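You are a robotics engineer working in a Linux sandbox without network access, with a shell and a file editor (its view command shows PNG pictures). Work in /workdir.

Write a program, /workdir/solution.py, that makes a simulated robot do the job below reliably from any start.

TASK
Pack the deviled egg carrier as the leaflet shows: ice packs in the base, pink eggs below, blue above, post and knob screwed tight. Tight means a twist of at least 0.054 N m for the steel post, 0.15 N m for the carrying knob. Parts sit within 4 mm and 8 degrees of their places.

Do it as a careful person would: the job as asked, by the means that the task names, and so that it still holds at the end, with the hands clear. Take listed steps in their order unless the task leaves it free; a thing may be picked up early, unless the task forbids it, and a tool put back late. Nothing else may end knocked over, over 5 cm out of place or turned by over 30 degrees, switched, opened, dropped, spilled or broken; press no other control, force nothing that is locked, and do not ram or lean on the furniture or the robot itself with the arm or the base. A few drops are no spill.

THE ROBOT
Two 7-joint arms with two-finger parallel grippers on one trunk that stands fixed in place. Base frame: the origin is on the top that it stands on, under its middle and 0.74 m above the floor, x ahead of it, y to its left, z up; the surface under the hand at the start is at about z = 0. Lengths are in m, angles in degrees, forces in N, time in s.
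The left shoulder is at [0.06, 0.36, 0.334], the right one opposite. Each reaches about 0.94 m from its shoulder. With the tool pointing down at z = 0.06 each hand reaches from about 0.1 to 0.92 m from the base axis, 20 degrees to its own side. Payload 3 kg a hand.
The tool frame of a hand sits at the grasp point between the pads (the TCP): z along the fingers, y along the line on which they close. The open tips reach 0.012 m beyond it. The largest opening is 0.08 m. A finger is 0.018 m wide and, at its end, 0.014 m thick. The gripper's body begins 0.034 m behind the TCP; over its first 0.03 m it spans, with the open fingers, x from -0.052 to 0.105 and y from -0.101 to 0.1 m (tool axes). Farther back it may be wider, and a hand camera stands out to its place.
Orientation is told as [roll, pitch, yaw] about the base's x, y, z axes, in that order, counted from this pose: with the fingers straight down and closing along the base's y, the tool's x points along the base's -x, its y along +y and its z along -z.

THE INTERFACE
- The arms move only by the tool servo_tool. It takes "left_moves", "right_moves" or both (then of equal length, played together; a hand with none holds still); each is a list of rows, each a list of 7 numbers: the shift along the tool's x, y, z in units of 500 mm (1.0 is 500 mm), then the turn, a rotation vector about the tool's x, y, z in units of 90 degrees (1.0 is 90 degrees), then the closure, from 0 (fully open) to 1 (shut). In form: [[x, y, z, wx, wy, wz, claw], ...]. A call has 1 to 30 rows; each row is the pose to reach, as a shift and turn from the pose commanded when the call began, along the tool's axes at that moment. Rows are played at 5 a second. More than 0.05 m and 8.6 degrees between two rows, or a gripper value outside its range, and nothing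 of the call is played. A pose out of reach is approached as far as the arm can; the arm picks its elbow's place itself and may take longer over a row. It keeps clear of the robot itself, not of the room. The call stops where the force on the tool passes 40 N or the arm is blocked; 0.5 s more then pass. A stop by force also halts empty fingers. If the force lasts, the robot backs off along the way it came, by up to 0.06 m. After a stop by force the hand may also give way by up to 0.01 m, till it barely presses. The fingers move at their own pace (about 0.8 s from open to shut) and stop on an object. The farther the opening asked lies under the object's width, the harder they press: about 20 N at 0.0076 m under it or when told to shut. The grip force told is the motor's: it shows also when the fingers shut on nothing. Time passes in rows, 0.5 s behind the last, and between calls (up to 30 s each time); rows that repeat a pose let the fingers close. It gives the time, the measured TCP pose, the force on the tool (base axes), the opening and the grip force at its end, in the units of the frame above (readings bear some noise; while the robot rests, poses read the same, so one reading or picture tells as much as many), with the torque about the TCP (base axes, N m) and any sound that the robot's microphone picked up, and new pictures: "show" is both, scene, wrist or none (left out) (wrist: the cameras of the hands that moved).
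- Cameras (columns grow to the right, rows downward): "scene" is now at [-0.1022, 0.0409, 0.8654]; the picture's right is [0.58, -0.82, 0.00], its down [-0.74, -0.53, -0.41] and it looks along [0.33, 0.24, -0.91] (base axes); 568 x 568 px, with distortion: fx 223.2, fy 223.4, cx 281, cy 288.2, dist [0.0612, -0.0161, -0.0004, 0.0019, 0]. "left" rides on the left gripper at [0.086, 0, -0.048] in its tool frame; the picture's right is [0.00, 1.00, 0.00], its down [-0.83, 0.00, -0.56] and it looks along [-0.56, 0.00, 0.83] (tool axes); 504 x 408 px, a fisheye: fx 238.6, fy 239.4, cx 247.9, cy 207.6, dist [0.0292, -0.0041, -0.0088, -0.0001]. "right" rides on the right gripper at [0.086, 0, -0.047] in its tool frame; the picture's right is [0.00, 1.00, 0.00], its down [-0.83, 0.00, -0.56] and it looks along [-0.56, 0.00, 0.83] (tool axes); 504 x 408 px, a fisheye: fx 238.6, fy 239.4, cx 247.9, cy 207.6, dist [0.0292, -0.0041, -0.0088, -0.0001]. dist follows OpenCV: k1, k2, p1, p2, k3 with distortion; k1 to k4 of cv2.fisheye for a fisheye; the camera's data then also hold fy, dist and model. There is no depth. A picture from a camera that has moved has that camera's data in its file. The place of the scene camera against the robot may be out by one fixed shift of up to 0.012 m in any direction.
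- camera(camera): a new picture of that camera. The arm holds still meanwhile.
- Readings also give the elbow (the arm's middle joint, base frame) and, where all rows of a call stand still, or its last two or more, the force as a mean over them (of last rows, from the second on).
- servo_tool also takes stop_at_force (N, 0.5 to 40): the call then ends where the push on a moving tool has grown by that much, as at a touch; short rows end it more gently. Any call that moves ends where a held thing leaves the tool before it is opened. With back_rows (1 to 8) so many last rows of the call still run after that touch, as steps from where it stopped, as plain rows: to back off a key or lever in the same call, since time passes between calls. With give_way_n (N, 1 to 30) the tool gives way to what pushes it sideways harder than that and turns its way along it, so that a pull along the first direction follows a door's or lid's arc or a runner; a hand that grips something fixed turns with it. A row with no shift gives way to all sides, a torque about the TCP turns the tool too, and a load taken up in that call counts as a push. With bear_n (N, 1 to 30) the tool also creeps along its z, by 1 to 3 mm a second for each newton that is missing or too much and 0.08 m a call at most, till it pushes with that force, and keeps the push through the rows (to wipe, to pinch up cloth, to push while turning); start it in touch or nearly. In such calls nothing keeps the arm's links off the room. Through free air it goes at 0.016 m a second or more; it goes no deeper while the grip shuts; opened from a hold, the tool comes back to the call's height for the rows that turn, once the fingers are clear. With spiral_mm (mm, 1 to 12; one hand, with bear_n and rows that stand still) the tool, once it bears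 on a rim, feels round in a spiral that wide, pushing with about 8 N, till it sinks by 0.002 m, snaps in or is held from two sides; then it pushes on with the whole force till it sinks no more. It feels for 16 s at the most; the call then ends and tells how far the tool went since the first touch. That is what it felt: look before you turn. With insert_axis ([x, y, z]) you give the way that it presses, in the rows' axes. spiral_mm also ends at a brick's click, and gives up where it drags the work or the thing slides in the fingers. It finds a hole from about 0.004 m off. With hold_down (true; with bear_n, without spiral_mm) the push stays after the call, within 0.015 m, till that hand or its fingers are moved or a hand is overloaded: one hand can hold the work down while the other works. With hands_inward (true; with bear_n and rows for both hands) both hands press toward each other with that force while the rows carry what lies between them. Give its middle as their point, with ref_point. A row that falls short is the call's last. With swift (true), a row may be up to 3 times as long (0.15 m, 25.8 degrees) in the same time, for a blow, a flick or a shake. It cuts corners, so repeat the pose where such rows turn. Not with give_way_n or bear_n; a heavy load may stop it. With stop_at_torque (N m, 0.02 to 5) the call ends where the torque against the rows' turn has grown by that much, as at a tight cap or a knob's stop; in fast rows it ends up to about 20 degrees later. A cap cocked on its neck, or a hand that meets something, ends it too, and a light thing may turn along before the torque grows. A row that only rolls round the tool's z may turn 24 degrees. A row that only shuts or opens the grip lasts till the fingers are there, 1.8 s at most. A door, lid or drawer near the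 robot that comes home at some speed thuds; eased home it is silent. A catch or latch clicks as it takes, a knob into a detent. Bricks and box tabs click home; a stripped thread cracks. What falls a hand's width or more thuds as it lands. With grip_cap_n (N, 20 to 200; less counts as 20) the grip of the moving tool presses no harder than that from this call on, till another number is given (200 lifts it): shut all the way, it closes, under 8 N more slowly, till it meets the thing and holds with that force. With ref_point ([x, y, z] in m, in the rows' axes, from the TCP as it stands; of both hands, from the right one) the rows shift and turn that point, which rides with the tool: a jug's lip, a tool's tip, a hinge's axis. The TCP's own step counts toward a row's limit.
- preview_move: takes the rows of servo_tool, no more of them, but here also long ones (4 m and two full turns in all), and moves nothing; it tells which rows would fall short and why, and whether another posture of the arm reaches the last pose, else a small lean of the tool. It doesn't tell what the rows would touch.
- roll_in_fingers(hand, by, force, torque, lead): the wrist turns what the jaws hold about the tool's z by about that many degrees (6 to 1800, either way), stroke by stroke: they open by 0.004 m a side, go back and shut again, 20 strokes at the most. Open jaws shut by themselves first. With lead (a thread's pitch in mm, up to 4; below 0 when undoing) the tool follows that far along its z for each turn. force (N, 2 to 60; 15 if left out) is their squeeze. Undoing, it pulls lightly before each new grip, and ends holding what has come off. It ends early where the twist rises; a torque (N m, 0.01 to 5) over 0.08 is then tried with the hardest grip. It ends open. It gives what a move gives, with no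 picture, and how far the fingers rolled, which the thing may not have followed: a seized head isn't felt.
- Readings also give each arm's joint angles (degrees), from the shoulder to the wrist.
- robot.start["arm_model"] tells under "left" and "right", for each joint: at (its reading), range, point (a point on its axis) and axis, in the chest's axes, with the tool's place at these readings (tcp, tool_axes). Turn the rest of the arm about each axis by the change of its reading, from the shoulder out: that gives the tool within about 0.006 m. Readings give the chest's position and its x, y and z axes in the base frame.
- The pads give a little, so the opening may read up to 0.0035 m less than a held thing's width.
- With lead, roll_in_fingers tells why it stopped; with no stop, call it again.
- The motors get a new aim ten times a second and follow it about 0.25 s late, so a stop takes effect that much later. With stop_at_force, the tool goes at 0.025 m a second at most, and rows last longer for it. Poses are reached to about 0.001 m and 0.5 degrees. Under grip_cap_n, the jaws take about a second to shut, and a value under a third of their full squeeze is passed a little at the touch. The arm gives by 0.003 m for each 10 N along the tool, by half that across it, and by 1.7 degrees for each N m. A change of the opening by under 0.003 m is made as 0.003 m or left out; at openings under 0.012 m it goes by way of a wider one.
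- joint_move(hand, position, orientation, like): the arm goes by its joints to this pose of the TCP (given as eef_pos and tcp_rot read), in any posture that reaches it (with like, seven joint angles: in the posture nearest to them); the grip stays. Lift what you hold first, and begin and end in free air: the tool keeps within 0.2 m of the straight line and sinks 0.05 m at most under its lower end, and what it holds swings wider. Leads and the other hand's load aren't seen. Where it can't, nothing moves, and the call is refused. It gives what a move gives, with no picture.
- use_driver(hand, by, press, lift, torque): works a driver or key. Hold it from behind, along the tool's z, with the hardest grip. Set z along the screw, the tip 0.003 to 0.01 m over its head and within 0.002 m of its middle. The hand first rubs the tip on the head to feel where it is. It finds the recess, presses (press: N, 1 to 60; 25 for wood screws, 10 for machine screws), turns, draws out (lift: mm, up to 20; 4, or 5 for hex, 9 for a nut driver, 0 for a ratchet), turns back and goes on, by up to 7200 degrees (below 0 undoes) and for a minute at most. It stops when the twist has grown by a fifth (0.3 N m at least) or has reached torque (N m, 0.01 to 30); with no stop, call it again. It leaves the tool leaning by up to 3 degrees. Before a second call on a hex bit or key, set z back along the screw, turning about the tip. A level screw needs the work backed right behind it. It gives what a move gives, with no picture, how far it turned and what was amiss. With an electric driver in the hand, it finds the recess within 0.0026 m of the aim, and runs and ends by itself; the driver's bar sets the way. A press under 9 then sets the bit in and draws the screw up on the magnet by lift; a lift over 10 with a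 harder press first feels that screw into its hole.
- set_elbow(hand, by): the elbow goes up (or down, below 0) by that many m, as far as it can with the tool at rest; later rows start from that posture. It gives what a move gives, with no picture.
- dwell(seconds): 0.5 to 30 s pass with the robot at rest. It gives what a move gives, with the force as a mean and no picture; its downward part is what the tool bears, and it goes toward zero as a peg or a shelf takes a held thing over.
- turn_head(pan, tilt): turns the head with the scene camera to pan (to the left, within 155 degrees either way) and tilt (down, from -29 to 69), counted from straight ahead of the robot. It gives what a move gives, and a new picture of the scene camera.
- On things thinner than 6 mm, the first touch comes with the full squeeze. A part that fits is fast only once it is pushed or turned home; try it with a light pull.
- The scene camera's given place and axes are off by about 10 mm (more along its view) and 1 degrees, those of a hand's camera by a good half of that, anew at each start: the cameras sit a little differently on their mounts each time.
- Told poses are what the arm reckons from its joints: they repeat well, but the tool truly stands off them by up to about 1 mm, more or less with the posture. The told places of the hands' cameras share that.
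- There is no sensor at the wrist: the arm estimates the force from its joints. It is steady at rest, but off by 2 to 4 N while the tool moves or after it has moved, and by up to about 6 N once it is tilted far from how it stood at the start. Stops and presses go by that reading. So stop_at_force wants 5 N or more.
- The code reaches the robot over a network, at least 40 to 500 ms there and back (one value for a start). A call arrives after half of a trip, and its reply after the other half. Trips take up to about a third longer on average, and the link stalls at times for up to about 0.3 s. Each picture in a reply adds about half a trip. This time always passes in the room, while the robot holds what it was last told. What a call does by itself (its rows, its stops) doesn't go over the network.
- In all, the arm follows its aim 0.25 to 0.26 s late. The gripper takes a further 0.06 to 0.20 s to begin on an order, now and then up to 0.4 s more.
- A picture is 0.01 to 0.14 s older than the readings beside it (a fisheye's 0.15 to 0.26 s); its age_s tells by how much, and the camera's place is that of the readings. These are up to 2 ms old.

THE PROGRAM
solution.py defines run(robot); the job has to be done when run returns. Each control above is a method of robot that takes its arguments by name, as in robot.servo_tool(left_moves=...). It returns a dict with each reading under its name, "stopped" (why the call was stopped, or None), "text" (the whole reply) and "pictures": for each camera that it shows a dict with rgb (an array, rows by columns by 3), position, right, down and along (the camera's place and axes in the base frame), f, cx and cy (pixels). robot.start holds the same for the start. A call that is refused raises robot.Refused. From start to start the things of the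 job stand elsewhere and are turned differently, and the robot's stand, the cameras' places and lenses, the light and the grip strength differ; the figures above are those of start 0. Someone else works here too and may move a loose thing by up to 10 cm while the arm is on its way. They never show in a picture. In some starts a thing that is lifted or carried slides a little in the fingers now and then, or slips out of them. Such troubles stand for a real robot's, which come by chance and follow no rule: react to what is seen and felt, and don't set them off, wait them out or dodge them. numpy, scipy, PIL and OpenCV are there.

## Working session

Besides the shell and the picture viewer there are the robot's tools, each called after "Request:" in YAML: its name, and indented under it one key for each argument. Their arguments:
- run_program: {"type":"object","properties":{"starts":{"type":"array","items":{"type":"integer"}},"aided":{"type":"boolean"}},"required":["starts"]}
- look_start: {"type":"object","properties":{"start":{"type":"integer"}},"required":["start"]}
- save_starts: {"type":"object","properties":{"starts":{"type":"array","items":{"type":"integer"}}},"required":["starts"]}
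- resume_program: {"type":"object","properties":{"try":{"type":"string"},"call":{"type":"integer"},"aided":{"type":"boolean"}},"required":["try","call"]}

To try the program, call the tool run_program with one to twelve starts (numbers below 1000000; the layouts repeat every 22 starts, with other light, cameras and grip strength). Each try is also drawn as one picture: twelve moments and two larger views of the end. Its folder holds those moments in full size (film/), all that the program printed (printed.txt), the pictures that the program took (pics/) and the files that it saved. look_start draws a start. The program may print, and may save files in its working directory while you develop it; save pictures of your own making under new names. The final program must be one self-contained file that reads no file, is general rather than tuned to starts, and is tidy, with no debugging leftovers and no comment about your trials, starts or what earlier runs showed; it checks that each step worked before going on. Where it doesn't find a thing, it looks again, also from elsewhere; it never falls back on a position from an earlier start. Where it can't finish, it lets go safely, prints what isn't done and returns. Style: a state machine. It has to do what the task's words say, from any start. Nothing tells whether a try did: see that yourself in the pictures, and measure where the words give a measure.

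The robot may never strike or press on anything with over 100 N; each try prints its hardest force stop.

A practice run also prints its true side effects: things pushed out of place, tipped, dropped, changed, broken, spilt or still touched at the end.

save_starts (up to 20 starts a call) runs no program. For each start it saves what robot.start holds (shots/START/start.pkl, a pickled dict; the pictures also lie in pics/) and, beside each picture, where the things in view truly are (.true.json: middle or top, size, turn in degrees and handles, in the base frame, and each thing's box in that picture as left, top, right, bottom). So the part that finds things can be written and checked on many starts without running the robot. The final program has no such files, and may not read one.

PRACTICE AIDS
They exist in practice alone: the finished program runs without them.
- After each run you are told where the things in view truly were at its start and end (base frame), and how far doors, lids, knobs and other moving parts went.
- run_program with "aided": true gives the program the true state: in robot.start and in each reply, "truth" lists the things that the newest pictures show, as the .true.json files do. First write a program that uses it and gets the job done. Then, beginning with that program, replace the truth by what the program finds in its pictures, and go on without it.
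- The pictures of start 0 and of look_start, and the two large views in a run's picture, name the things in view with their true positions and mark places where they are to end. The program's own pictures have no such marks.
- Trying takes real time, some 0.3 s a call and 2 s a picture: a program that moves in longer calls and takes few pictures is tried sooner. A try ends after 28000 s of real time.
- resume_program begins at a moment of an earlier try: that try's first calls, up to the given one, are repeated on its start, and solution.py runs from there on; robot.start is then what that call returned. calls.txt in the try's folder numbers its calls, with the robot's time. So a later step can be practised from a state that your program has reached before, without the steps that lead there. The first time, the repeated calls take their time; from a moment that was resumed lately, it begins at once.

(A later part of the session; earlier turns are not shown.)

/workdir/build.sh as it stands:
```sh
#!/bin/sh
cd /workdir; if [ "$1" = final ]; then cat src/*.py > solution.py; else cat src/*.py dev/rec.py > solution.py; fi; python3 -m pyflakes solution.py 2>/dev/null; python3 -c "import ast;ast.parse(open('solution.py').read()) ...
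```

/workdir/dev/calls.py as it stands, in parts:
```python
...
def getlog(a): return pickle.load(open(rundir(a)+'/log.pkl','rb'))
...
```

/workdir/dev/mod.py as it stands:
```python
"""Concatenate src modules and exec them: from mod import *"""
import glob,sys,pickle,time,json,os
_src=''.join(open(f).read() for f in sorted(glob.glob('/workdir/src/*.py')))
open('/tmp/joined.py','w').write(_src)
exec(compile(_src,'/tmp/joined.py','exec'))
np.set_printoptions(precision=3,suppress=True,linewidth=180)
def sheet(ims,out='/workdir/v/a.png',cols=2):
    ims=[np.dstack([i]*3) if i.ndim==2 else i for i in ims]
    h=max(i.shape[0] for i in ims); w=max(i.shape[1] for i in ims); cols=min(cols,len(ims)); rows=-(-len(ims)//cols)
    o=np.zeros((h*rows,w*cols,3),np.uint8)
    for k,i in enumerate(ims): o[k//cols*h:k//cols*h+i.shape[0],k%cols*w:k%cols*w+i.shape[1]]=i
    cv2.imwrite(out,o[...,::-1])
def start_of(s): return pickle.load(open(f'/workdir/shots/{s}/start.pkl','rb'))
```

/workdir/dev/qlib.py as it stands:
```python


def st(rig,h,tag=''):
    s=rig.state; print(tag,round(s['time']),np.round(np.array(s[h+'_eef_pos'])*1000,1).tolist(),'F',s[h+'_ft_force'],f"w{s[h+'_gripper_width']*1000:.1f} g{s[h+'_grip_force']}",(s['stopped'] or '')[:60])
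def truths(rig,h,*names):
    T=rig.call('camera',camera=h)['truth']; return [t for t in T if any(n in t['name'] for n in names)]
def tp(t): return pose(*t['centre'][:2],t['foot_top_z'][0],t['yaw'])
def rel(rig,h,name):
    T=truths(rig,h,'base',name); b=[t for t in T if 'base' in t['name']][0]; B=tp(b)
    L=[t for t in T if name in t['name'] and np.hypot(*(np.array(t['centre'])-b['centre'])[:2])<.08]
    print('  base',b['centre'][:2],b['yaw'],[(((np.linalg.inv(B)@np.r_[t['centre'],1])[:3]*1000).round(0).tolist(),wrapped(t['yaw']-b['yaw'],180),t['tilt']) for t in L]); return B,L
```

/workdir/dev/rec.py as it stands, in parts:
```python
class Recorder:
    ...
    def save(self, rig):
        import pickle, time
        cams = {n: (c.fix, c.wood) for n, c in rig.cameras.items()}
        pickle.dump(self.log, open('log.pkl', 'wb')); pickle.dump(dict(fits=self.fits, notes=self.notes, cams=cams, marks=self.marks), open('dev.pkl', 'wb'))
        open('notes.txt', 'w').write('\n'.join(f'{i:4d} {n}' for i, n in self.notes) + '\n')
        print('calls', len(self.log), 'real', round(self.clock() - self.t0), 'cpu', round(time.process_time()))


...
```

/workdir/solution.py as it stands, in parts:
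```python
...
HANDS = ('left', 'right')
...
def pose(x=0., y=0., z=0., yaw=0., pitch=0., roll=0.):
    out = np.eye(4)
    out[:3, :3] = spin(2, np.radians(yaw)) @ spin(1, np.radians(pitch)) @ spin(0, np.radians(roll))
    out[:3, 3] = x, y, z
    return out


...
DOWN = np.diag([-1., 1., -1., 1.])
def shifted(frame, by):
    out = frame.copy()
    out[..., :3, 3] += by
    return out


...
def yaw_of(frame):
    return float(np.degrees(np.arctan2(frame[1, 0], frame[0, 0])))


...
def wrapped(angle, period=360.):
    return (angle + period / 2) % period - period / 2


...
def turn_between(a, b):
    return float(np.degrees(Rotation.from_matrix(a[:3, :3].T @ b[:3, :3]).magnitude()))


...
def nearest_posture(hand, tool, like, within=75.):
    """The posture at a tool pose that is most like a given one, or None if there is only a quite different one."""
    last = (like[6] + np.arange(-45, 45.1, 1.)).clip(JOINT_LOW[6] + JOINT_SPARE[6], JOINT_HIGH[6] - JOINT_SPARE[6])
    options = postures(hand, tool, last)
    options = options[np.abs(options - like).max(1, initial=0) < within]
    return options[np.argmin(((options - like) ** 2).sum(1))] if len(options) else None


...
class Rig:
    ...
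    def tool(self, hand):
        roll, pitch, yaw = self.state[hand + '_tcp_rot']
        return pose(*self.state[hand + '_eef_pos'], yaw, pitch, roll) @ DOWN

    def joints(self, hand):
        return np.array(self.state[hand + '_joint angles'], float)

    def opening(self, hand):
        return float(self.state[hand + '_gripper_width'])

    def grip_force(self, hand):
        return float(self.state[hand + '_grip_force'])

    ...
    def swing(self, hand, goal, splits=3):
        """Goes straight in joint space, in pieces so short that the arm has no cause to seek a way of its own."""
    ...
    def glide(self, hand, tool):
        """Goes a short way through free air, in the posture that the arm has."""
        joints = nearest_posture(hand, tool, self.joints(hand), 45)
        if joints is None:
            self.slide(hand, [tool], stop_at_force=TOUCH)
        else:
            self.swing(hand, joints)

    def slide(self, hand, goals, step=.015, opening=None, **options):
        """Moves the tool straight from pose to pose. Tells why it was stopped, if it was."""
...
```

```bash
cd /workdir; cat > dev/q5.py <<'EOF'
def probe(packer):
    rig=packer.rig; h=min(HANDS,key=lambda h:rig.tool(h)[2,3]); C=lambda w:1-w/80
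    row=lambda w,z=0:[0,0,z/500,0,0,0,C(w)]
    def call(rows,**k):
        t=rig.state['time']; r=rig.call('servo_tool',**{h+'_moves':rows},**k); return f"{rig.opening(h)*1000:.1f}/{rig.grip_force(h)}{'!' if r['stopped'] else ''}"
    def T(): return min(truths(rig,h,'pink'),key=lambda t:np.linalg.norm(np.array(t['centre'])-rig.tool(h)[:3,3]))
    def egg():
        t=T(); return (np.linalg.inv(rig.tool(h))@np.r_[t['centre'],1]*1000)[:3].round(1).tolist()+[t['tilt']]
    home=rig.tool(h); q=rig.joints(h); print(home[:3,3],egg())
    out=[]
    for n in range(40):
        out.append(call([row(39.3)])); call([row(52)])
    print(' '.join(out))
    for w in (39.3,39.3,39.8,39.8,40.3):
        a=call([row(w)]); ww=rig.opening(h)*1000; b=call([row(ww,-10),row(ww,-20)]); out=[a,b,str(egg())]
        for d in ((0,0,.06),(.0,-.08,.06),(0,0,.06),(.1,0,.06),(0,0,.02),None):
            rig.swing(h,nearest_posture(h,shifted(home,d),q)) if d else rig.call('dwell',seconds=15)
            e=egg(); out.append(f"{rig.state['time']:.0f}s {e[2]}")
            if e[2]>14: break
        print('carry',w,' | '.join(out),e)
        if e[2]<=14: rig.slide(h,[home],step=.008,opening=rig.opening(h))
        call([row(60)]); rig.glide(h,shifted(home,(0,0,.04))); t=T()
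        home=pose(*t['centre'][:2],t['centre'][2]+.0045,yaw_of(home)+wrapped(t['yaw']-yaw_of(home),180))@DOWN@pose(yaw=180)
        home=min((home,home@pose(yaw=180)),key=lambda x:turn_between(x,rig.tool(h)))
        rig.glide(h,shifted(home,(0,0,.04))); rig.slide(h,[home],step=.008,opening=.054)
EOF
./build.sh; cat dev/qlib.py dev/q5.py >> solution.py
```

```text
1935 solution.py
```

Request:
resume_program:
  try: "031_start18"
  call: 176
  aided: true

```text
start 18: the program ran to its end; ended at 535 s after 173 calls; force stops 0; side effects: none; picture: runs/037_start18/film.png
truly, at the start (base frame, m): carrier base middle [0.297, 0.145, 0.017], turned -90.0 degrees; ice pack middle [0.407, 0.127, 0.01], turned -86.0 degrees; ice pack middle [0.476, 0.16, 0.01], turned -97.0 degrees; egg tray middle [0.287, -0.019, 0.021], turned -91.0 degrees; pink deviled egg middle [0.414, 0.466, 0.016], turned 43.0 degrees; pink deviled egg middle [0.322, 0.285, 0.026], turned -107.0 degrees; pink deviled egg middle [0.202, 0.267, 0.026], turned -174.0 degrees; pink deviled egg middle [0.23, 0.478, 0.016], turned -80.0 degrees; egg tray middle [0.435, -0.035, 0.021], turned -90.0 degrees; blue deviled egg middle [0.156, 0.115, 0.016], turned -62.0 degrees; blue deviled egg middle [0.299, 0.36, 0.026], turned -102.0 degrees; blue deviled egg middle [0.529, 0.466, 0.016], turned 138.0 degrees; blue deviled egg middle [0.15, 0.199, 0.016], turned -3.0 degrees; clear cover middle [0.503, -0.257, 0.054], turned 87.0 degrees; steel post middle [0.195, -0.267, 0.066], turned -83.0 degrees; carrying knob middle [0.325, -0.229, 0.017], turned 109.0 degrees
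truly, at the end (base frame, m): carrier base middle [0.358, 0.151, 0.017], turned -88.0 degrees; egg tray middle [0.357, 0.152, 0.049], turned -88.0 degrees; pink deviled egg middle [0.414, 0.466, 0.016], turned 43.0 degrees; pink deviled egg middle [0.39, 0.289, 0.026], turned -106.0 degrees; pink deviled egg middle [0.202, 0.267, 0.026], turned -174.0 degrees; pink deviled egg middle [0.23, 0.478, 0.016], turned -80.0 degrees; egg tray middle [0.435, -0.035, 0.021], turned -90.0 degrees; blue deviled egg middle [0.156, 0.115, 0.016], turned -62.0 degrees; blue deviled egg middle [0.299, 0.36, 0.026], turned -102.0 degrees; blue deviled egg middle [0.529, 0.466, 0.016], turned 138.0 degrees; blue deviled egg middle [0.15, 0.199, 0.016], turned -3.0 degrees; clear cover middle [0.503, -0.257, 0.054], turned 87.0 degrees; steel post middle [0.195, -0.267, 0.066], turned -83.0 degrees; carrying knob middle [0.325, -0.229, 0.017], turned 109.0 degrees; serving board middle [0.33, 0.322, 0.005], turned -93.0 degrees; leaflet middle [0.618, 0.143, 0.133], turned -89.0 degrees
[0.3211 0.2858 0.0312] [0.5, -1.1, 5.2, 0]
39.4/0.5 39.8/0.0 37.2/1.1 39.3/0.1 39.4/0.7 39.4/0.1 39.4/0.8 40.4/0.1 39.4/0.6 39.4/0.4 39.8/0.0 37.2/1.4 39.1/0.2 39.3/0.3 39.4/0.3 39.4/1.1 39.4/0.0 39.4/0.0 39.1/0.2 39.3/0.1 39.3/0.1 39.4/0.1 39.8/0.0 37.4/2.0 39.1/0.1 39.3/0.7 39.4/0.6 39.4/0.2 39.4/0.7 39.6/0.4 39.8/0.0 37.2/1.1 39.1/0.3 39.3/0.4 39.4/0.4 39.4/0.4 39.4/0.0 39.4/0.6 39.8/0.0 37.2/0.9
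carry 39.3 39.3/0.1 | 39.3/0.9 | [0.5, -0.1, 5.2, 0] | 422s 4.6 | 424s 5.7 | 426s 5.3 | 427s 4.9 | 429s 6.1 | 444s 24.9 [0.8, 5.6, 24.9, 0]
carry 39.3 39.3/0.3 | 39.3/0.3 | [-0.6, -0.3, 3.6, 0] | 453s 2.3 | 455s 3.6 | 456s 3.8 | 458s 3.6 | 459s 3.5 | 475s 4.4 [-1.0, 0.1, 4.4, 0]
carry 39.8 39.4/0.6 | 39.4/0.3 | [-0.0, -0.1, 4.5, 0] | 485s 5.3 | 487s 4.3 | 488s 5.0 | 490s 5.2 | 491s 4.8 | 507s 24.7 [0.2, 7.2, 24.7, 0]
carry 39.8 39.4/0.3 | 39.4/0.2 | [-0.4, 0.4, 5.0, 0] | 515s 4.7 | 517s 5.7 | 519s 4.7 | 520s 6.6 | 522s 24.5 [-21.3, -77.3, 24.5, 0]
carry 40.3 40.4/0.2 | 40.4/0.0 | [-0.0, 0.1, 23.9, 0] | 530s 64.5 [-0.4, 0.5, 64.5, 0]
calls 174 real 388 cpu 1
```

```bash
cd /workdir; export OMP_NUM_THREADS=1; python3 - <<'EOF'
import sys; sys.path.insert(0,'dev')
from calls import *
log=getlog('037_start18'); t=0; out=[]
for i,(n,k,r) in enumerate(log[:84]):
    if n=='servo_tool':
        out.append(f"{(1-k['right_moves'][-1][6])*80:.0f}>{r['right_gripper_width']*1000:.1f}/{r['right_grip_force']}({r['time']-t:.2f})")
    if 'time' in r: t=r['time']
print(' '.join(out))
for i in (4,6,7): print(log[i][2]['text'][:120].replace('\n',' | '), [x for x in log[i][2]['text'].split('\n') if not x.startswith(('left','right','chest','head'))])
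for i,(n,k,r) in enumerate(log[82:140],82):
    if 'right_gripper_width' in r: print(i,n[:5],f"{r['right_gripper_width']*1000:.1f}/{r['right_grip_force']}",end=' | ')
EOF
```

```text
39>39.4/0.5(1.40) 52>52.4/0.0(1.30) 39>39.8/0.0(1.70) 52>51.7/0.0(1.00) 39>37.2/1.1(1.30) 52>52.2/0.0(0.80) 39>39.3/0.1(1.00) 52>52.4/0.1(1.10) 39>39.4/0.7(1.00) 52>52.4/0.0(1.10) 39>39.4/0.1(1.00) 52>52.4/0.1(1.10) 39>39.4/0.8(5.60) 52>51.4/0.0(1.10) 39>40.4/0.1(1.80) 52>52.4/0.1(1.10) 39>39.4/0.6(1.20) 52>52.4/0.0(1.30) 39>39.4/0.4(1.40) 52>52.5/0.1(1.10) 39>39.8/0.0(1.70) 52>51.7/0.0(1.00) 39>37.2/1.4(1.10) 52>52.2/0.0(1.10) 39>39.1/0.2(1.00) 52>52.2/0.1(1.00) 39>39.3/0.3(1.10) 52>52.4/0.0(1.10) 39>39.4/0.3(1.10) 52>52.4/0.1(1.40) 39>39.4/1.1(1.10) 52>52.5/0.1(1.00) 39>39.4/0.0(1.70) 52>51.4/0.0(1.10) 39>39.4/0.0(1.60) 52>51.4/0.0(1.10) 39>39.1/0.2(1.70) 52>52.2/0.2(1.10) 39>39.3/0.1(1.20) 52>52.4/0.0(1.10) 39>39.3/0.1(1.00) 52>52.4/0.0(1.10) 39>39.4/0.1(1.00) 52>52.4/0.1(1.10) 39>39.8/0.0(1.60) 52>51.7/0.1(1.10) 39>37.4/2.0(1.00) 52>52.0/0.0(1.10) 39>39.1/0.1(1.10) 52>52.2/0.1(1.10) 39>39.3/0.7(1.00) 52>52.4/0.0(1.30) 39>39.4/0.6(1.00) 52>52.4/0.1(1.00) 39>39.4/0.2(1.10) 52>52.4/0.0(1.00) 39>39.4/0.7(5.70) 52>51.4/0.1(1.00) 39>39.6/0.4(1.10) 52>51.6/0.1(1.00) 39>39.8/0.0(1.80) 52>51.7/0.1(1.20) 39>37.2/1.1(1.30) 52>52.2/0.1(1.00) 39>39.1/0.3(1.10) 52>52.2/0.0(1.10) 39>39.3/0.4(1.00) 52>52.4/0.0(1.10) 39>39.4/0.4(1.00) 52>52.4/0.0(1.00) 39>39.4/0.4(1.10) 52>52.5/0.0(1.00) 39>39.4/0.0(1.70) 52>52.5/0.0(1.10) 39>39.4/0.6(1.00) 52>51.4/0.1(1.10) 39>39.8/0.0(1.60) 52>51.7/0.1(1.10) 39>37.2/0.9(1.20)
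taken ['taken']
time: 319.2 | left_eef_pos: [0.4198, 0.3292, 0.5998] | left_tcp_rot: [-0.1, -0.1, 0.0] | left_ft_force: [0.0, -1.6, 1.1] | left_ ['time: 319.2']
time: 320.9 | left_eef_pos: [0.4198, 0.3292, 0.5998] | left_tcp_rot: [-0.1, -0.1, 0.0] | left_ft_force: [-0.1, -1.5, 1.0] | left ['time: 320.9']
82 servo 51.7/0.1 | 83 servo 37.2/0.9 | 84 servo 52.2/0.1 | 85 servo 39.3/0.1 | 86 servo 39.3/0.9 | 88 joint 39.3/0.3 | 90 joint 39.3/0.8 | 92 joint 39.3/0.5 | 94 joint 39.3/0.3 | 96 joint 39.3/0.1 | 98 dwell 39.1/0.0 | 100 servo 60.1/0.0 | 101 joint 60.1/0.1 | 103 joint 60.1/0.1 | 104 servo 54.1/0.0 | 105 servo 39.3/0.3 | 106 servo 39.3/0.3 | 108 joint 39.3/0.2 | 110 joint 39.3/0.4 | 112 joint 39.3/0.2 | 114 joint 39.3/0.4 | 116 joint 39.3/0.5 | 118 dwell 39.3/0.0 | 120 servo 39.3/0.3 | 121 servo 60.3/0.0 | 122 joint 60.3/0.0 | 124 joint 60.3/0.1 | 125 servo 54.3/0.1 | 126 servo 39.4/0.6 | 127 servo 39.4/0.3 | 129 joint 39.4/0.4 | 131 joint 39.4/0.1 | 133 joint 39.4/0.3 | 135 joint 39.4/0.1 | 137 joint 39.4/0.1 | 139 dwell 39.3/0.1 | 
```

```bash
cd /workdir; cat > dev/q6.py <<'EOF'
def probe(packer):
    rig=packer.rig; h=min(HANDS,key=lambda h:rig.tool(h)[2,3]); C=lambda w:1-w/80
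    row=lambda w,z=0:[0,0,z/500,0,0,0,C(w)]
    def call(rows,**k):
        t=rig.state['time']; r=rig.call('servo_tool',**{h+'_moves':rows},**k); return f"{rig.opening(h)*1000:.1f}/{rig.grip_force(h)}{'!' if r['stopped'] else ''}({rig.state['time']-t:.1f})"
    for first in (41.2,40.2):
        out=[]
        for n in range(24):
            call([row(48)]); a=call([row(first)]); out.append(a[:4]+'>'+call([row(rig.opening(h)*1000-2.1)]))
        print(first,' '.join(out))
EOF
./build.sh; cat dev/qlib.py dev/q6.py >> solution.py
```

```text
1935 solution.py
```

Request:
resume_program:
  try: "031_start2"
  call: 135
  aided: true

```text
start 2: the program ran to its end; ended at 391 s after 147 calls; force stops 0; side effects: dc pink4 is still touched; picture: runs/038_start2/film.png
truly, at the start (base frame, m): carrier base middle [0.301, 0.44, 0.017], turned -91.0 degrees; ice pack middle [0.419, 0.423, 0.01], turned -95.0 degrees; ice pack middle [0.472, 0.421, 0.01], turned -91.0 degrees; egg tray middle [0.262, 0.26, 0.021], turned -77.0 degrees; pink deviled egg middle [0.162, 0.439, 0.016], turned 90.0 degrees; pink deviled egg middle [0.173, 0.528, 0.016], turned 75.0 degrees; pink deviled egg middle [0.521, 0.769, 0.016], turned 178.0 degrees; pink deviled egg middle [0.468, 0.667, 0.026], turned -164.0 degrees; egg tray middle [0.421, 0.267, 0.021], turned -90.0 degrees; blue deviled egg middle [0.087, 0.586, 0.016], turned -25.0 degrees; blue deviled egg middle [0.244, 0.655, 0.026], turned -43.0 degrees; blue deviled egg middle [0.294, 0.787, 0.016], turned -104.0 degrees; blue deviled egg middle [0.392, 0.572, 0.026], turned 45.0 degrees; clear cover middle [0.467, 0.051, 0.054], turned 119.0 degrees; steel post middle [0.245, 0.06, 0.066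], turned -76.0 degrees; carrying knob middle [0.118, 0.176, 0.017], turned 164.0 degrees
truly, at the end (base frame, m): carrier base middle [0.411, 0.451, 0.017], turned -84.0 degrees; egg tray middle [0.262, 0.26, 0.021], turned -77.0 degrees; pink deviled egg middle [0.162, 0.439, 0.016], turned 90.0 degrees; pink deviled egg middle [0.521, 0.769, 0.016], turned 178.0 degrees; pink deviled egg middle [0.468, 0.665, 0.026], turned -164.0 degrees; egg tray middle [0.411, 0.451, 0.049], turned -83.0 degrees; blue deviled egg middle [0.392, 0.572, 0.026], turned 45.0 degrees; clear cover middle [0.467, 0.051, 0.054], turned 119.0 degrees; steel post middle [0.245, 0.06, 0.066], turned -76.0 degrees; carrying knob middle [0.118, 0.176, 0.017], turned 164.0 degrees; serving board middle [0.352, 0.63, 0.005], turned -90.0 degrees; leaflet middle [0.619, 0.428, 0.133], turned -90.0 degrees
41.2 41.3>38.8/0.5!(1.1) 41.6>38.8/0.7!(1.1) 40.9>38.5/0.0!(1.2) 41.3>38.8/1.3!(1.1) 40.9>38.1/1.3!(1.1) 41.3>38.5/0.5!(1.1) 41.6>38.8/0.6!(1.0) 40.9>38.5/0.8!(1.3) 41.3>38.8/0.6!(1.1) 41.6>38.8/0.7(1.4) 40.9>38.5/0.6!(1.3) 41.3>38.8/1.1!(1.1) 40.9>38.1/0.7!(1.2) 41.3>38.8/1.2!(1.2) 41.6>38.8/0.1(1.3) 40.9>38.5/1.3!(1.2) 41.3>38.8/0.4!(1.1) 41.6>38.8/0.6(1.3) 40.9>38.5/0.4!(1.3) 41.3>38.8/1.2!(1.1) 40.9>38.1/1.1!(1.2) 41.3>38.5/0.5!(1.1) 41.6>38.8/1.0!(1.1) 40.9>38.5/1.0!(1.3)
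40.2 40.6>38.1/0.6!(1.2) 40.3>32.2/8.5!(1.0) 39.9>37.4/0.8!(1.2) 40.6>37.8/0.8!(1.2) 39.9>37.4/1.5!(1.2) 40.3>37.8/1.0!(1.3) 39.9>37.4/1.0!(1.2) 40.6>38.1/1.1!(1.2) 40.3>37.8/0.7!(1.2) 40.6>38.1/0.9!(1.3) 40.3>37.8/0.9!(1.2) 40.6>38.1/1.1!(1.2) 40.3>37.8/1.6!(1.1) 40.6>38.1/1.5!(1.2) 40.3>37.8/0.9!(1.1) 40.6>38.1/1.2!(1.2) 40.3>37.4/1.4!(1.1) 40.6>38.1/0.6!(1.1) 40.3>37.4/0.9!(1.2) 40.6>37.8/0.5!(1.0) 39.9>37.4/1.5!(1.3) 40.6>37.8/0.7!(1.1) 39.9>37.4/1.2!(1.3) 40.6>37.8/1.6!(1.1)
calls 148 real 218 cpu 1
```

```bash
cd /workdir; cat > dev/q7.py <<'EOF'
def probe(packer):
    rig=packer.rig; h=min(HANDS,key=lambda h:rig.tool(h)[2,3]); C=lambda w:1-w/80
    row=lambda w,z=0:[0,0,z/500,0,0,0,C(w)]
    def call(rows,**k):
        t=rig.state['time']; r=rig.call('servo_tool',**{h+'_moves':rows},**k); return f"{rig.opening(h)*1000:.1f}/{rig.grip_force(h)}{'!' if r['stopped'] else ''}({rig.state['time']-t:.1f})"
    def T(): return min(truths(rig,h,'pink'),key=lambda t:np.linalg.norm(np.array(t['centre'])-rig.tool(h)[:3,3]))
    def egg():
        t=T(); return (np.linalg.inv(rig.tool(h))@np.r_[t['centre'],1]*1000)[:3].round(1).tolist()+[t['tilt']]
    home=rig.tool(h); q=rig.joints(h); print(home[:3,3],egg())
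    for w in (38,38,38):
        a=call([row(w)]); b=call([row(w,-10),row(w,-20)]); out=[a,b,str(egg())]
        for d in ((0,0,.06),(.0,-.08,.06),(.1,0,.06),(0,0,.02),None,None):
            rig.swing(h,nearest_posture(h,shifted(home,d),q)) if d else rig.call('dwell',seconds=15)
            e=egg(); out.append(f"{rig.state['time']:.0f}s {e[2]} {rig.opening(h)*1000:.1f}/{rig.grip_force(h)}")
            if e[2]>14: break
        print('carry',w,' | '.join(out),e)
        if e[2]<=14: rig.slide(h,[home],step=.008,opening=w/1000)
        call([row(60)]); rig.glide(h,shifted(home,(0,0,.04))); t=T()
        home=pose(*t['centre'][:2],t['centre'][2]+.0045,t['yaw'])@DOWN
        home=min((home,home@pose(yaw=180)),key=lambda x:turn_between(x,rig.tool(h)))
        rig.glide(h,shifted(home,(0,0,.04))); rig.slide(h,[home],step=.008,opening=.054)
    out=[]
    for n in range(45):
        out.append(call([row(38)])); call([row(52)])
    print(' '.join(out))
EOF
./build.sh; cat dev/qlib.py dev/q7.py >> solution.py
```

```text
1935 solution.py
```

Request:
resume_program:
  try: "031_start18"
  call: 176
  aided: true

```text
start 18: the program ran to its end; ended at 559 s after 157 calls; force stops 0; side effects: none; picture: runs/039_start18/film.png
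truly, at the start (base frame, m): carrier base middle [0.297, 0.145, 0.017], turned -90.0 degrees; ice pack middle [0.407, 0.127, 0.01], turned -86.0 degrees; ice pack middle [0.476, 0.16, 0.01], turned -97.0 degrees; egg tray middle [0.287, -0.019, 0.021], turned -91.0 degrees; pink deviled egg middle [0.414, 0.466, 0.016], turned 43.0 degrees; pink deviled egg middle [0.322, 0.285, 0.026], turned -107.0 degrees; pink deviled egg middle [0.202, 0.267, 0.026], turned -174.0 degrees; pink deviled egg middle [0.23, 0.478, 0.016], turned -80.0 degrees; egg tray middle [0.435, -0.035, 0.021], turned -90.0 degrees; blue deviled egg middle [0.156, 0.115, 0.016], turned -62.0 degrees; blue deviled egg middle [0.299, 0.36, 0.026], turned -102.0 degrees; blue deviled egg middle [0.529, 0.466, 0.016], turned 138.0 degrees; blue deviled egg middle [0.15, 0.199, 0.016], turned -3.0 degrees; clear cover middle [0.503, -0.257, 0.054], turned 87.0 degrees; steel post middle [0.195, -0.267, 0.066], turned -83.0 degrees; carrying knob middle [0.325, -0.229, 0.017], turned 109.0 degrees
truly, at the end (base frame, m): carrier base middle [0.358, 0.151, 0.017], turned -88.0 degrees; egg tray middle [0.357, 0.152, 0.049], turned -88.0 degrees; pink deviled egg middle [0.414, 0.466, 0.016], turned 43.0 degrees; pink deviled egg middle [0.32, 0.286, 0.026], turned -106.0 degrees; pink deviled egg middle [0.202, 0.267, 0.026], turned -174.0 degrees; pink deviled egg middle [0.23, 0.478, 0.016], turned -80.0 degrees; egg tray middle [0.435, -0.035, 0.021], turned -90.0 degrees; blue deviled egg middle [0.156, 0.115, 0.016], turned -62.0 degrees; blue deviled egg middle [0.299, 0.36, 0.026], turned -102.0 degrees; blue deviled egg middle [0.529, 0.466, 0.016], turned 138.0 degrees; blue deviled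 egg middle [0.15, 0.199, 0.016], turned -3.0 degrees; clear cover middle [0.503, -0.257, 0.054], turned 87.0 degrees; steel post middle [0.195, -0.267, 0.066], turned -83.0 degrees; carrying knob middle [0.325, -0.229, 0.017], turned 109.0 degrees; serving board middle [0.33, 0.322, 0.005], turned -93.0 degrees; leaflet middle [0.618, 0.143, 0.133], turned -89.0 degrees
[0.3211 0.2858 0.0312] [0.5, -1.1, 5.2, 0]
carry 38 36.7/1.8!(1.4) | 36.7/1.7(1.1) | [0.1, -0.1, 5.5, 0] | 320s 4.9 36.7/2.4 | 322s 6.0 36.7/1.7 | 324s 5.9 36.7/1.2 | 325s 5.9 36.7/2.3 | 341s 5.7 36.7/1.8 | 357s 5.7 36.7/1.3 [0.6, 0.0, 5.7, 0]
carry 38 37.9/0.9!(1.3) | 37.9/1.0(1.0) | [0.3, -0.2, 5.3, 0] | 367s 4.6 37.9/1.8 | 368s 5.3 37.9/0.8 | 370s 5.6 37.9/1.2 | 372s 5.8 37.9/0.8 | 388s 5.5 37.9/1.4 | 404s 5.5 37.9/1.0 [0.1, -0.0, 5.5, 0]
carry 38 38.1/0.8(1.1) | 38.1/0.8!(0.6) | [-0.3, -0.1, 5.9, 0] | 413s 4.7 38.1/0.9 | 415s 5.6 38.1/0.8 | 417s 4.4 38.1/1.4 | 418s 5.0 38.1/0.8 | 434s 4.8 38.1/1.2 | 450s 4.8 38.1/1.0 [-1.1, 0.3, 4.8, 0]
38.2/0.9(1.1) 35.2/2.7!(1.3) 35.2/2.4!(1.2) 36.4/1.9!(1.2) 36.6/1.9!(1.5) 37.8/1.1!(1.1) 38.1/1.2(1.1) 38.2/1.1(1.2) 35.2/2.4!(1.2) 35.2/3.1!(1.4) 35.2/2.7!(1.3) 34.8/2.5!(1.3) 36.4/1.3(1.3) 36.3/1.2(1.3) 36.3/1.9(1.1) 31.3/12.0(1.1) 39.1/0.1(2.1) 38.2/0.7(1.0) 36.2/1.5(1.1) 38.1/0.8(1.1) 38.2/0.2(1.2) 36.2/1.9(1.0) 38.2/0.5(1.0) 38.5/0.1(1.9) 37.6/0.6(1.1) 37.8/0.3(1.2) 37.9/0.6(1.0) 37.9/1.1(1.0) 38.1/0.5(1.1) 38.2/0.6(1.1) 38.4/0.1(1.7) 37.6/1.1(1.0) 37.9/0.7(1.0) 37.9/0.9(1.1) 37.9/0.7(1.1) 38.1/0.7(1.1) 38.2/0.5(1.1) 36.2/1.2(1.1) 38.2/0.6(1.1) 32.5/15.9(1.0) 39.1/0.0(1.9) 38.2/0.5(1.1) 38.4/0.1(1.6) 36.2/1.1(1.0) 38.2/0.2(1.0)
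calls 158 real 305 cpu 1
```

```bash
cd /workdir; export OMP_NUM_THREADS=1; for s in 0 7 18 2; do echo "== $s"; grep -n -A3 "upper tray let go" runs/031_start$s/notes.txt | head -5; python3 dev/fits.py 031_start$s " s9 " | head -8 | cut -c1-150; done
```

```text
== 0
52: 632  1194 s  upper tray let go 0.1 mm short
53- 633  1194 s  trouble in check: the base is not where it was
54- 658  1233 s  not found: base, tray
55- 686  1284 s  not found: tray
 75 c602 s9 screw       tray      guess [ -1.0   0.4   0.5] yaw  -0.4 tilt  0.0/ 0.0 | out [  1.3   0.6   0.5] yaw  -0.4 tilt  0.0/ 0.0
 76 c616 s9 screw       tray      guess [  1.3   0.6   0.5] yaw   1.6 tilt  0.0/ 0.0 | out [  0.4   0.8   0.5] yaw   0.2 tilt  0.0/ 0.0
 77 c619 s9 take        tray      guess [ -0.8   1.7   0.3] yaw   0.2 tilt  0.0/ 0.0 | out [  2.1  -1.2   0.4] yaw   2.2 tilt  0.0/ 0.0
 78 c626 s9 put         base      guess [  0.3   0.0   0.5] yaw   0.1 tilt  0.0/ 0.0 | out [  1.2  -0.5   0.5] yaw   0.3 tilt  0.0/ 0.0
 79 c626 s9 put    held tray      guess [  1.4  -1.0  -0.1] yaw   2.1 tilt  0.4/ 1.0 | out [  2.8  -0.7   2.3] yaw  -0.0 tilt  1.2/ 1.0
 80 c633 s9 check       base      guess [  1.2  -0.5   0.5] yaw   0.3 tilt  0.0/ 0.0 | out None
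== 7
58: 588  1201 s  upper tray let go -2.3 mm short
59- 589  1201 s  trouble in check: the base is not where it was
60- 616  1248 s  not found: tray
61- 643  1300 s  not found: base, tray
 74 c558 s9 screw       tray      guess [ -0.4   0.3   0.9] yaw  -0.4 tilt  0.0/ 0.0 | out [ -1.8  -0.3   0.9] yaw  -0.1 tilt  0.0/ 0.0
 75 c572 s9 screw       tray      guess [  0.1   0.9   0.9] yaw   2.9 tilt  0.0/ 0.0 | out [ -1.9   0.3   0.9] yaw   0.5 tilt  0.0/ 0.0
 76 c575 s9 take        tray      guess [ -0.7   1.4   0.7] yaw   0.4 tilt  0.0/ 0.0 | out [ -0.4   1.0   1.0] yaw   0.5 tilt  0.0/ 0.0
 77 c582 s9 put         base      guess [ -1.9   0.6   0.9] yaw  -0.6 tilt  0.0/ 0.0 | out [  1.1   0.4   0.9] yaw  -2.2 tilt  0.0/ 0.0
 78 c582 s9 put    held tray      guess [ -1.1   1.9   1.9] yaw   0.4 tilt  0.2/ 1.0 | out [ -0.9   1.0   1.4] yaw   0.4 tilt  0.3/ 1.0
 79 c589 s9 check       base      guess [  0.2   0.2   0.9] yaw  -2.2 tilt  0.0/ 0.0 | out None
== 18
36: 287   555 s  upper tray let go 0.1 mm short
37- 288   555 s  trouble in check: the base is not where it was
38- 315   599 s  not found: base, tray
39- 342   646 s  not found: base, tray
 48 c257 s9 screw       tray      guess [  1.7  -1.6   0.6] yaw  -0.1 tilt  0.0/ 0.0 | out [ -1.7  -0.3   0.6] yaw  -0.4 tilt  0.0/ 0.0
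 49 c271 s9 screw       tray      guess [ -0.7  -0.3   0.6] yaw   3.6 tilt  0.0/ 0.0 | out [ -0.8   1.4   0.7] yaw  -0.4 tilt  0.0/ 0.0
 50 c274 s9 take        tray      guess [ -1.0  -0.0   0.7] yaw  -0.2 tilt  0.0/ 0.0 | out [  1.3   0.1   0.7] yaw  -1.5 tilt  0.0/ 0.0
 51 c281 s9 put         base      guess [ -0.8   1.4   0.7] yaw  -0.4 tilt  0.0/ 0.0 | out [  0.6   2.0   0.7] yaw  -1.3 tilt  0.0/ 0.0
 52 c281 s9 put    held tray      guess [  0.7   0.0   0.4] yaw  -1.5 tilt  0.4/ 0.0 | out [  1.0   1.0   2.5] yaw   0.1 tilt  0.2/ 0.0
 53 c288 s9 check       base      guess [  0.6   2.0   0.7] yaw  -1.3 tilt  0.0/ 0.0 | out None
== 2
61: 464   826 s  upper tray let go -2.6 mm short
62- 465   826 s  trouble in check: the base is not where it was
63- 490   865 s  not found: tray
64- 518   915 s  not found: tray
 60 c433 s9 screw       tray      guess [ -1.2  -0.3  -0.2] yaw  -0.2 tilt  0.0/ 0.0 | out [ -0.6  -0.5  -0.2] yaw  -0.2 tilt  0.0/ 0.0
 61 c447 s9 screw       tray      guess [ -1.7  -1.3  -0.2] yaw   1.8 tilt  0.0/ 0.0 | out [ -0.0   0.8  -0.2] yaw  -0.2 tilt  0.0/ 0.0
 62 c450 s9 take        tray      guess [ -1.0  -0.2  -0.2] yaw  -0.2 tilt  0.0/ 0.0 | out [ -1.7   0.7  -0.1] yaw  -0.1 tilt  0.0/ 0.0
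 63 c456 s9 put         base      guess [ -0.4  -0.3  -0.2] yaw  -0.4 tilt  0.0/ 0.0 | out [ -1.3  -1.3  -0.2] yaw   0.0 tilt  0.0/ 0.0
 64 c456 s9 put    held tray      guess [ -0.2  -1.0   0.6] yaw   0.4 tilt  0.1/ 0.0 | out [ -1.1   0.5  -0.4] yaw   0.2 tilt  0.1/ 0.0
 65 c465 s9 check       base      guess [ -1.3  -1.3  -0.2] yaw   0.0 tilt  0.0/ 0.0 | out None
```

```bash
cd /workdir; cut -c1-130 runs/031_start18/notes.txt | head -60; cut -c1-150 runs/031_start2/notes.txt | sed -n 1,62p
```

```text
  27    42 s  PLAN right ice pack at [0.477 0.16  0.   ] lean 12 width 0.029 cost 1.4 
  43    72 s  ice pack let go 5.3 mm short
  44    72 s     off by [ 0.4 -1.1  2.2] mm, turned 1.3, tilted 2.6
  44    72 s  PLAN right ice pack at [ 0.407  0.127 -0.   ] lean 19 width 0.029 cost 1.3 
  60    93 s  ice pack let go 6.0 mm short
  61    93 s     off by [0.  2.5 1.2] mm, turned 0.2, tilted 1.9
  61    93 s  PLAN right base at [0.297 0.146 0.   ] lean 0 width 0.024 cost 0.3 to [0.36 0.15]
  75   113 s  base (moved) let go 2.4 mm short
  76   113 s  PLAN right tray at [ 0.286 -0.019  0.001] lean 0 width 0.021 cost 0.1 
  82   129 s  ice pack pressed, 0.1 mm short
  84   131 s  PLAN left tray at [ 0.286 -0.019  0.001] lean 0 width 0.021 cost 0.2 
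  89   143 s  ice pack pressed, -0.1 mm short
  91   146 s  PLAN left tray at [ 0.286 -0.019  0.001] lean 0 width 0.021 cost 0.2 
 112   193 s  trouble in put: a part stays caught on an edge
 146   248 s  PLAN left tray at [ 0.287 -0.021  0.001] lean 0 width 0.021 cost 0.2 
 168   299 s  lower tray let go 1.6 mm short
 169   299 s     off by [0.9 1.  2.8] mm, turned -0.1, tilted 0.2
 169   299 s  PLAN right pink egg at [0.321 0.285 0.011] lean 0 width 0.041 cost 1.1 
 185   326 s  pink egg let go -0.8 mm short
 186   326 s     off by [ 1.3 -1.   0.7] mm, turned 0.3, tilted 0.7
 186   326 s  PLAN left pink egg at [0.413 0.468 0.   ] lean 0 width 0.041 cost 0.6 
 204   355 s  pink egg let go 0.2 mm short
 205   355 s     off by [0.5 0.2 0.5] mm, turned -2.8, tilted 1.4
 205   355 s  PLAN left pink egg at [0.201 0.268 0.011] lean 45 width 0.041 cost 2.5 
 220   376 s  pink egg let go 0.1 mm short
 221   376 s     off by [ 0.7 -1.   0.7] mm, turned -0.5, tilted 0.8
 221   376 s  PLAN left pink egg at [0.229 0.479 0.   ] lean 30 width 0.054 cost 3.0 
 237   400 s  pink egg let go -0.1 mm short
 238   400 s     off by [ 1.6 -1.5  1. ] mm, turned 5.0, tilted 0.6
 238   400 s  PLAN right post at [ 0.194 -0.267  0.004] lean 45 width 0.011 cost 1.9 
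 253   427 s  post let go 0.2 mm short
 260   477 s     None
 263   519 s     the twist at the wrist rose to the torque asked for
 267   525 s  post turned tight, twist 0.38 N m
 271   530 s  PLAN right tray at [ 0.435 -0.036  0.001] lean 12 width 0.021 cost 1.3 
 287   555 s  upper tray let go 0.1 mm short
 288   555 s  trouble in check: the base is not where it was
 315   599 s  not found: base, tray
 342   646 s  not found: base, tray
 369   692 s  not found: base, tray
 369   692 s  trouble in choose: no way is found to bring the upper tray to its place
 395   740 s  not found: base, tray
 422   787 s  not found: base, tray
 449   833 s  not found: base, tray
 449   833 s  trouble in choose: no way is found to bring the upper tray to its place
 475   880 s  not found: base, tray
 502   927 s  not found: base, tray
 529   973 s  not found: base, tray
 529   973 s  trouble in choose: no way is found to bring the upper tray to its place
 555  1020 s  not found: base, tray
 582  1067 s  not found: base, tray
 609  1113 s  not found: base, tray
 609  1113 s  trouble in choose: no way is found to bring the upper tray to its place
 635  1161 s  not found: base, tray
 662  1207 s  not found: base, tray
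 689  1253 s  not found: base, tray
 689  1253 s  trouble in choose: no way is found to bring the upper tray to its place
 689  1253 s  not done: upper tray, blue egg, blue egg, blue egg, blue egg, cover, knob
  27    42 s  PLAN right ice pack at [ 0.419  0.422 -0.   ] lean 15 width 0.029 cost 2.8 
  42    72 s  ice pack let go 1.8 mm short
  43    72 s     off by [-0.6  0.3 -0.9] mm, turned 0.4, tilted 1.3
  43    72 s  PLAN left ice pack at [ 0.472  0.42  -0.   ] lean 12 width 0.029 cost 2.0 to [0.178 0.738]
  48 refused it found no way there; nothing moved
  63   110 s  ice pack (moved) let go 2.2 mm short
  64   110 s  PLAN left ice pack at [0.159 0.72  0.   ] lean 15 width 0.029 cost 2.4 
  80   133 s  ice pack let go -0.6 mm short
  81   133 s     off by [ 1.7 -0.8 -0.7] mm, turned -0.4, tilted 1.8
  81   133 s  PLAN left base at [ 0.303  0.44  -0.   ] lean 20 width 0.024 cost 0.5 to [0.41 0.45]
  97   157 s  base (moved) let go -1.5 mm short
  98   157 s  PLAN left tray at [ 0.422  0.266 -0.   ] lean 0 width 0.021 cost 0.3 
 104   172 s  ice pack pressed, 0.9 mm short
 106   174 s  PLAN left tray at [ 0.422  0.266 -0.   ] lean 0 width 0.021 cost 0.2 
 111   187 s  ice pack pressed, 1.0 mm short
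 113   189 s  PLAN left tray at [ 0.422  0.266 -0.   ] lean 0 width 0.021 cost 0.3 
 129   220 s  lower tray let go -0.5 mm short
 130   220 s     off by [0.3 1.1 0. ] mm, turned 0.2, tilted 0.5
 130   220 s  PLAN left pink egg at [0.469 0.667 0.009] lean 0 width 0.041 cost 0.8 
 146   243 s  pink egg let go 0.0 mm short
 147   243 s     off by [ 0.5 -0.4 -0.3] mm, turned -0.1, tilted 0.7
 147   243 s  PLAN left pink egg at [ 0.522  0.769 -0.   ] lean 0 width 0.041 cost 1.2 
 163   266 s  pink egg let go 0.4 mm short
 164   266 s     off by [ 0.6  0.7 -0.6] mm, turned 0.8, tilted 0.2
 164   266 s  PLAN left pink egg at [ 0.174  0.528 -0.   ] lean 30 width 0.041 cost 2.7 
 172   280 s  trouble in take: the pink egg has slipped out of the fingers
 200   324 s  PLAN left pink egg at [ 0.175  0.528 -0.   ] lean 30 width 0.041 cost 2.8 
 220   358 s  pink egg let go -0.0 mm short
 221   358 s     off by [-0.2 -0.9 -1.7] mm, turned 0.3, tilted 0.4
 221   358 s  PLAN left pink egg at [ 0.162  0.439 -0.   ] lean 15 width 0.054 cost 5.6 
 227 refused it found no way there; nothing moved
 229 refused it found no way there; nothing moved
 230 refused it found no way there; nothing moved
 232 refused it found no way there; nothing moved
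 232   369 s  trouble in take: joint_move was refused: it found no way there; nothing moved
 261   415 s  PLAN left pink egg at [ 0.162  0.439 -0.   ] lean 15 width 0.054 cost 5.5 
 267 refused it found no way there; nothing moved
 269 refused it found no way there; nothing moved
 270 refused it found no way there; nothing moved
 271 refused it found no way there; nothing moved
 271   433 s  trouble in take: joint_move was refused: it found no way there; nothing moved
 300   480 s  PLAN left pink egg at [ 0.162  0.439 -0.   ] lean 15 width 0.054 cost 5.6 
 306 refused it found no way there; nothing moved
 308 refused it found no way there; nothing moved
 309 refused it found no way there; nothing moved
 310 refused it found no way there; nothing moved
 310   497 s  trouble in take: joint_move was refused: it found no way there; nothing moved
 339   544 s  PLAN left pink egg at [ 0.162  0.439 -0.   ] lean 45 width 0.054 cost 4.9 to [0.1  0.72]
 357   577 s  pink egg (moved) let go 0.0 mm short
 358   577 s  PLAN left pink egg at [ 0.099  0.718 -0.   ] lean 0 width 0.041 cost 0.7 
 367   592 s  trouble in take: the pink egg has slipped out of the fingers
 395   638 s  PLAN left pink egg at [ 0.102  0.718 -0.   ] lean 0 width 0.041 cost 0.7 
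 413   670 s  pink egg let go -0.5 mm short
 414   670 s     off by [-0.5 -0.4 -1.3] mm, turned -2.0, tilted 2.3
 414   670 s  PLAN left post at [0.245 0.059 0.004] lean 0 width 0.011 cost 0.4 
 429   694 s  post let go 0.3 mm short
 436   749 s     None
 439   786 s     the twist at the wrist rose to the torque asked for
 443   792 s  post turned tight, twist -0.08 N m
 447   796 s  PLAN left tray at [ 0.262  0.259 -0.   ] lean 24 width 0.021 cost 2.5 
 464   826 s  upper tray let go -2.6 mm short
 465   826 s  trouble in check: the base is not where it was
```

```bash
cd /workdir; export OMP_NUM_THREADS=1; python3 dev/calls.py 031_start2 222 233 | cut -c1-160; python3 - <<'EOF'
import sys; sys.path.insert(0,'dev')
from fits import *
log=getlog('031_start2')
for i in (226,227,228,229,230,231,232):
    n,k,r=log[i]; print(i,np.round(k.get('position',[0]),3),np.round(k.get('like',[0])), r if isinstance(r,str) else r['left_joint angles'])
from PIL import Image
ims=[]
for name,idx in (('031_start2',(456,465)),('031_start7',(582,589))):
    L=getlog(name); ims.append(np.hstack([list(L[i][2]['pictures'].values())[0]['rgb'] for i in idx]))
Image.fromarray(np.vstack(ims)).save('v/up.png')
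EOF
python3 dev/calls.py 031_start2 439 465 | cut -c1-200
```

```text
222 360 servo l 1r [0, 0, 0] w67  p [375.9, 442.7, 117.1] [-0.1, 30.1, 96.3] F [3.9, -0.5, -0.9] w67.5 g0.0  
223 362 joint l  p [375.7, 392.6, 136.9] [-0.1, 30.0, 96.3] F [3.3, 0.5, -1.4] w67.5 g0.0  
224 364 joint l  p [349.4, 511.6, 102.5] [-12.6, 15.0, 137.2] F [1.5, -1.2, 0.5] w67.5 g0.0  
225 366 joint l  p [180.7, 438.2, 92.3] [-0.3, -14.9, 177.6] F [1.8, 0.5, 1.0] w67.5 g0.1  
226 cam
227 joint_move REFUSED it found no way there; nothing moved
228 368 joint l  p [177.0, 438.3, 72.7] [-0.2, -14.9, 177.1] F [1.8, -0.1, 1.6] w67.5 g0.1  
229 joint_move REFUSED it found no way there; nothing moved
230 joint_move REFUSED it found no way there; nothing moved
231 369 joint l  p [175.7, 438.8, 67.6] [-0.3, -14.9, 177.1] F [1.9, 0.5, 2.1] w67.5 g0.2  
232 joint_move REFUSED it found no way there; nothing moved
233 371 servo l 3r [0, 0, -30] w67 stop14.0 p [183.5, 437.7, 96.7] [-0.3, -14.9, 177.1] F [2.1, -0.5, -0.4] w67.5 g0.1  
439 786 roll_ l  p [411.3, 448.6, 116.9] [0.0, 0.0, 16.7] F [2.0, -0.9, 0.8] w20.6 g0.0 the twist at the wrist rose to the torque asked for ['fingers rolled: 359.0', 'strokes: 5']
440 787 servo l 1r [0, 0, 0] w33  p [411.2, 448.6, 116.9] [0.0, 0.0, 16.8] F [2.0, -0.8, 0.8] w33.6 g0.1  
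441 789 joint l  p [412.1, 448.9, 116.6] [-0.1, 0.1, -24.3] F [0.2, -1.2, -0.1] w33.6 g0.1  
442 790 servo l 1r [0, 0, 0] w0  p [411.4, 448.2, 116.4] [-0.1, 0.1, -24.2] F [-0.2, -3.6, 0.0] w11.5 g23.2  
443 792 servo l 6r [0, 0, 0] w0 bear6 p [410.9, 447.9, 115.7] [0.0, 0.1, -64.2] F [-2.2, -5.5, 5.2] w11.5 g22.6  
444 794 servo l 1r [0, 0, 0] w33  p [410.9, 447.8, 115.7] [0.1, 0.1, -64.2] F [2.0, -1.2, -0.7] w33.6 g0.1  
445 795 servo l 3r [0, 0, -30] w33  p [411.0, 449.0, 144.6] [0.1, 0.1, -64.2] F [1.2, -0.5, -0.7] w33.6 g0.0  
446 796 joint l  p [411.1, 447.9, 190.0] [0.1, 0.1, -64.3] F [0.8, 0.4, -1.4] w33.6 g0.0  
447 cam
448 799 servo l 1r [0, 0, 0] w41  p [411.2, 447.8, 190.1] [0.0, 0.1, -64.2] F [0.9, 0.4, -1.3] w41.6 g0.1  
449 802 joint l  p [291.7, 250.3, 108.6] [0.3, 24.0, -17.1] F [2.4, 0.3, -0.9] w41.6 g0.0  
450 cam
451 803 joint l  p [275.6, 254.4, 71.5] [0.2, 24.0, -17.2] F [3.3, 0.6, 2.3] w41.6 g0.1  
452 805 servo l 3r [0, -1, 35] w41 stop7.0 p [261.4, 258.0, 40.0] [-0.4, 23.9, -17.1] F [1.6, 0.4, 1.6] w41.6 g0.0  
453 807 servo l 1r [0, 0, 0] w0  p [261.5, 258.0, 39.9] [-0.3, 23.9, -17.1] F [1.2, 0.5, 2.0] w21.0 g23.2  
454 809 servo l 5r [16, 0, -37] w0  p [261.3, 258.2, 80.4] [-0.4, 23.9, -17.1] F [2.9, -1.0, -1.1] w21.0 g23.1  
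455 812 joint l  p [508.0, 400.9, 221.6] [0.0, 23.9, -26.6] F [1.7, 0.8, 0.9] w21.0 g23.7  
456 cam
457 814 joint l  p [409.5, 449.5, 201.4] [0.1, 24.0, -26.1] F [2.1, -0.5, 0.1] w21.0 g22.6  
458 816 servo l 1r [-1, 1, -2] w0  p [411.9, 449.4, 203.4] [0.1, 24.0, -26.1] F [0.7, -0.1, -0.3] w21.0 g22.9  
459 818 servo l 7r [-38, 0, 86] w0 stop7.0 p [412.1, 450.0, 169.6] [0.1, 24.1, -26.1] F [1.6, -0.2, 1.5] w21.0 g23.3 stopped in row 3 (left hand): the force on the tool changed by as much 
460 819 servo l 4r [-24, 0, 55] w0 stop7.0 p [411.7, 449.7, 168.6] [0.2, 24.0, -26.1] F [0.7, -1.3, 0.7] w20.6 g22.7 stopped in row 1 (left hand): the force on the tool changed by as much 
461 822 servo l 4r [-24, 0, 54] w0 stop7.0 p [410.8, 450.2, 110.2] [0.0, 24.0, -25.6] F [-1.3, 0.7, 3.2] w20.3 g22.5  
462 824 servo l 1r [0, 0, 0] w34  p [410.4, 450.3, 110.0] [0.0, 23.7, -25.6] F [2.8, 0.1, 1.0] w33.3 g0.0  
463 825 servo l 3r [0, 0, -30] w34  p [422.4, 444.8, 137.2] [-0.5, 24.0, -25.9] F [1.7, 0.2, -1.0] w33.3 g0.1  
464 826 joint l  p [437.8, 437.3, 178.5] [0.0, 23.7, -25.6] F [2.7, 1.7, -0.6] w33.3 g0.1  
465 camTraceback (most recent call last):
  File "<stdin>", line 5, in <module>
KeyError: 'left_joint angles'
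```

View /workdir/v/up.png

```text
The path /workdir/v/up.png does not exist. Please provide a valid path.
```

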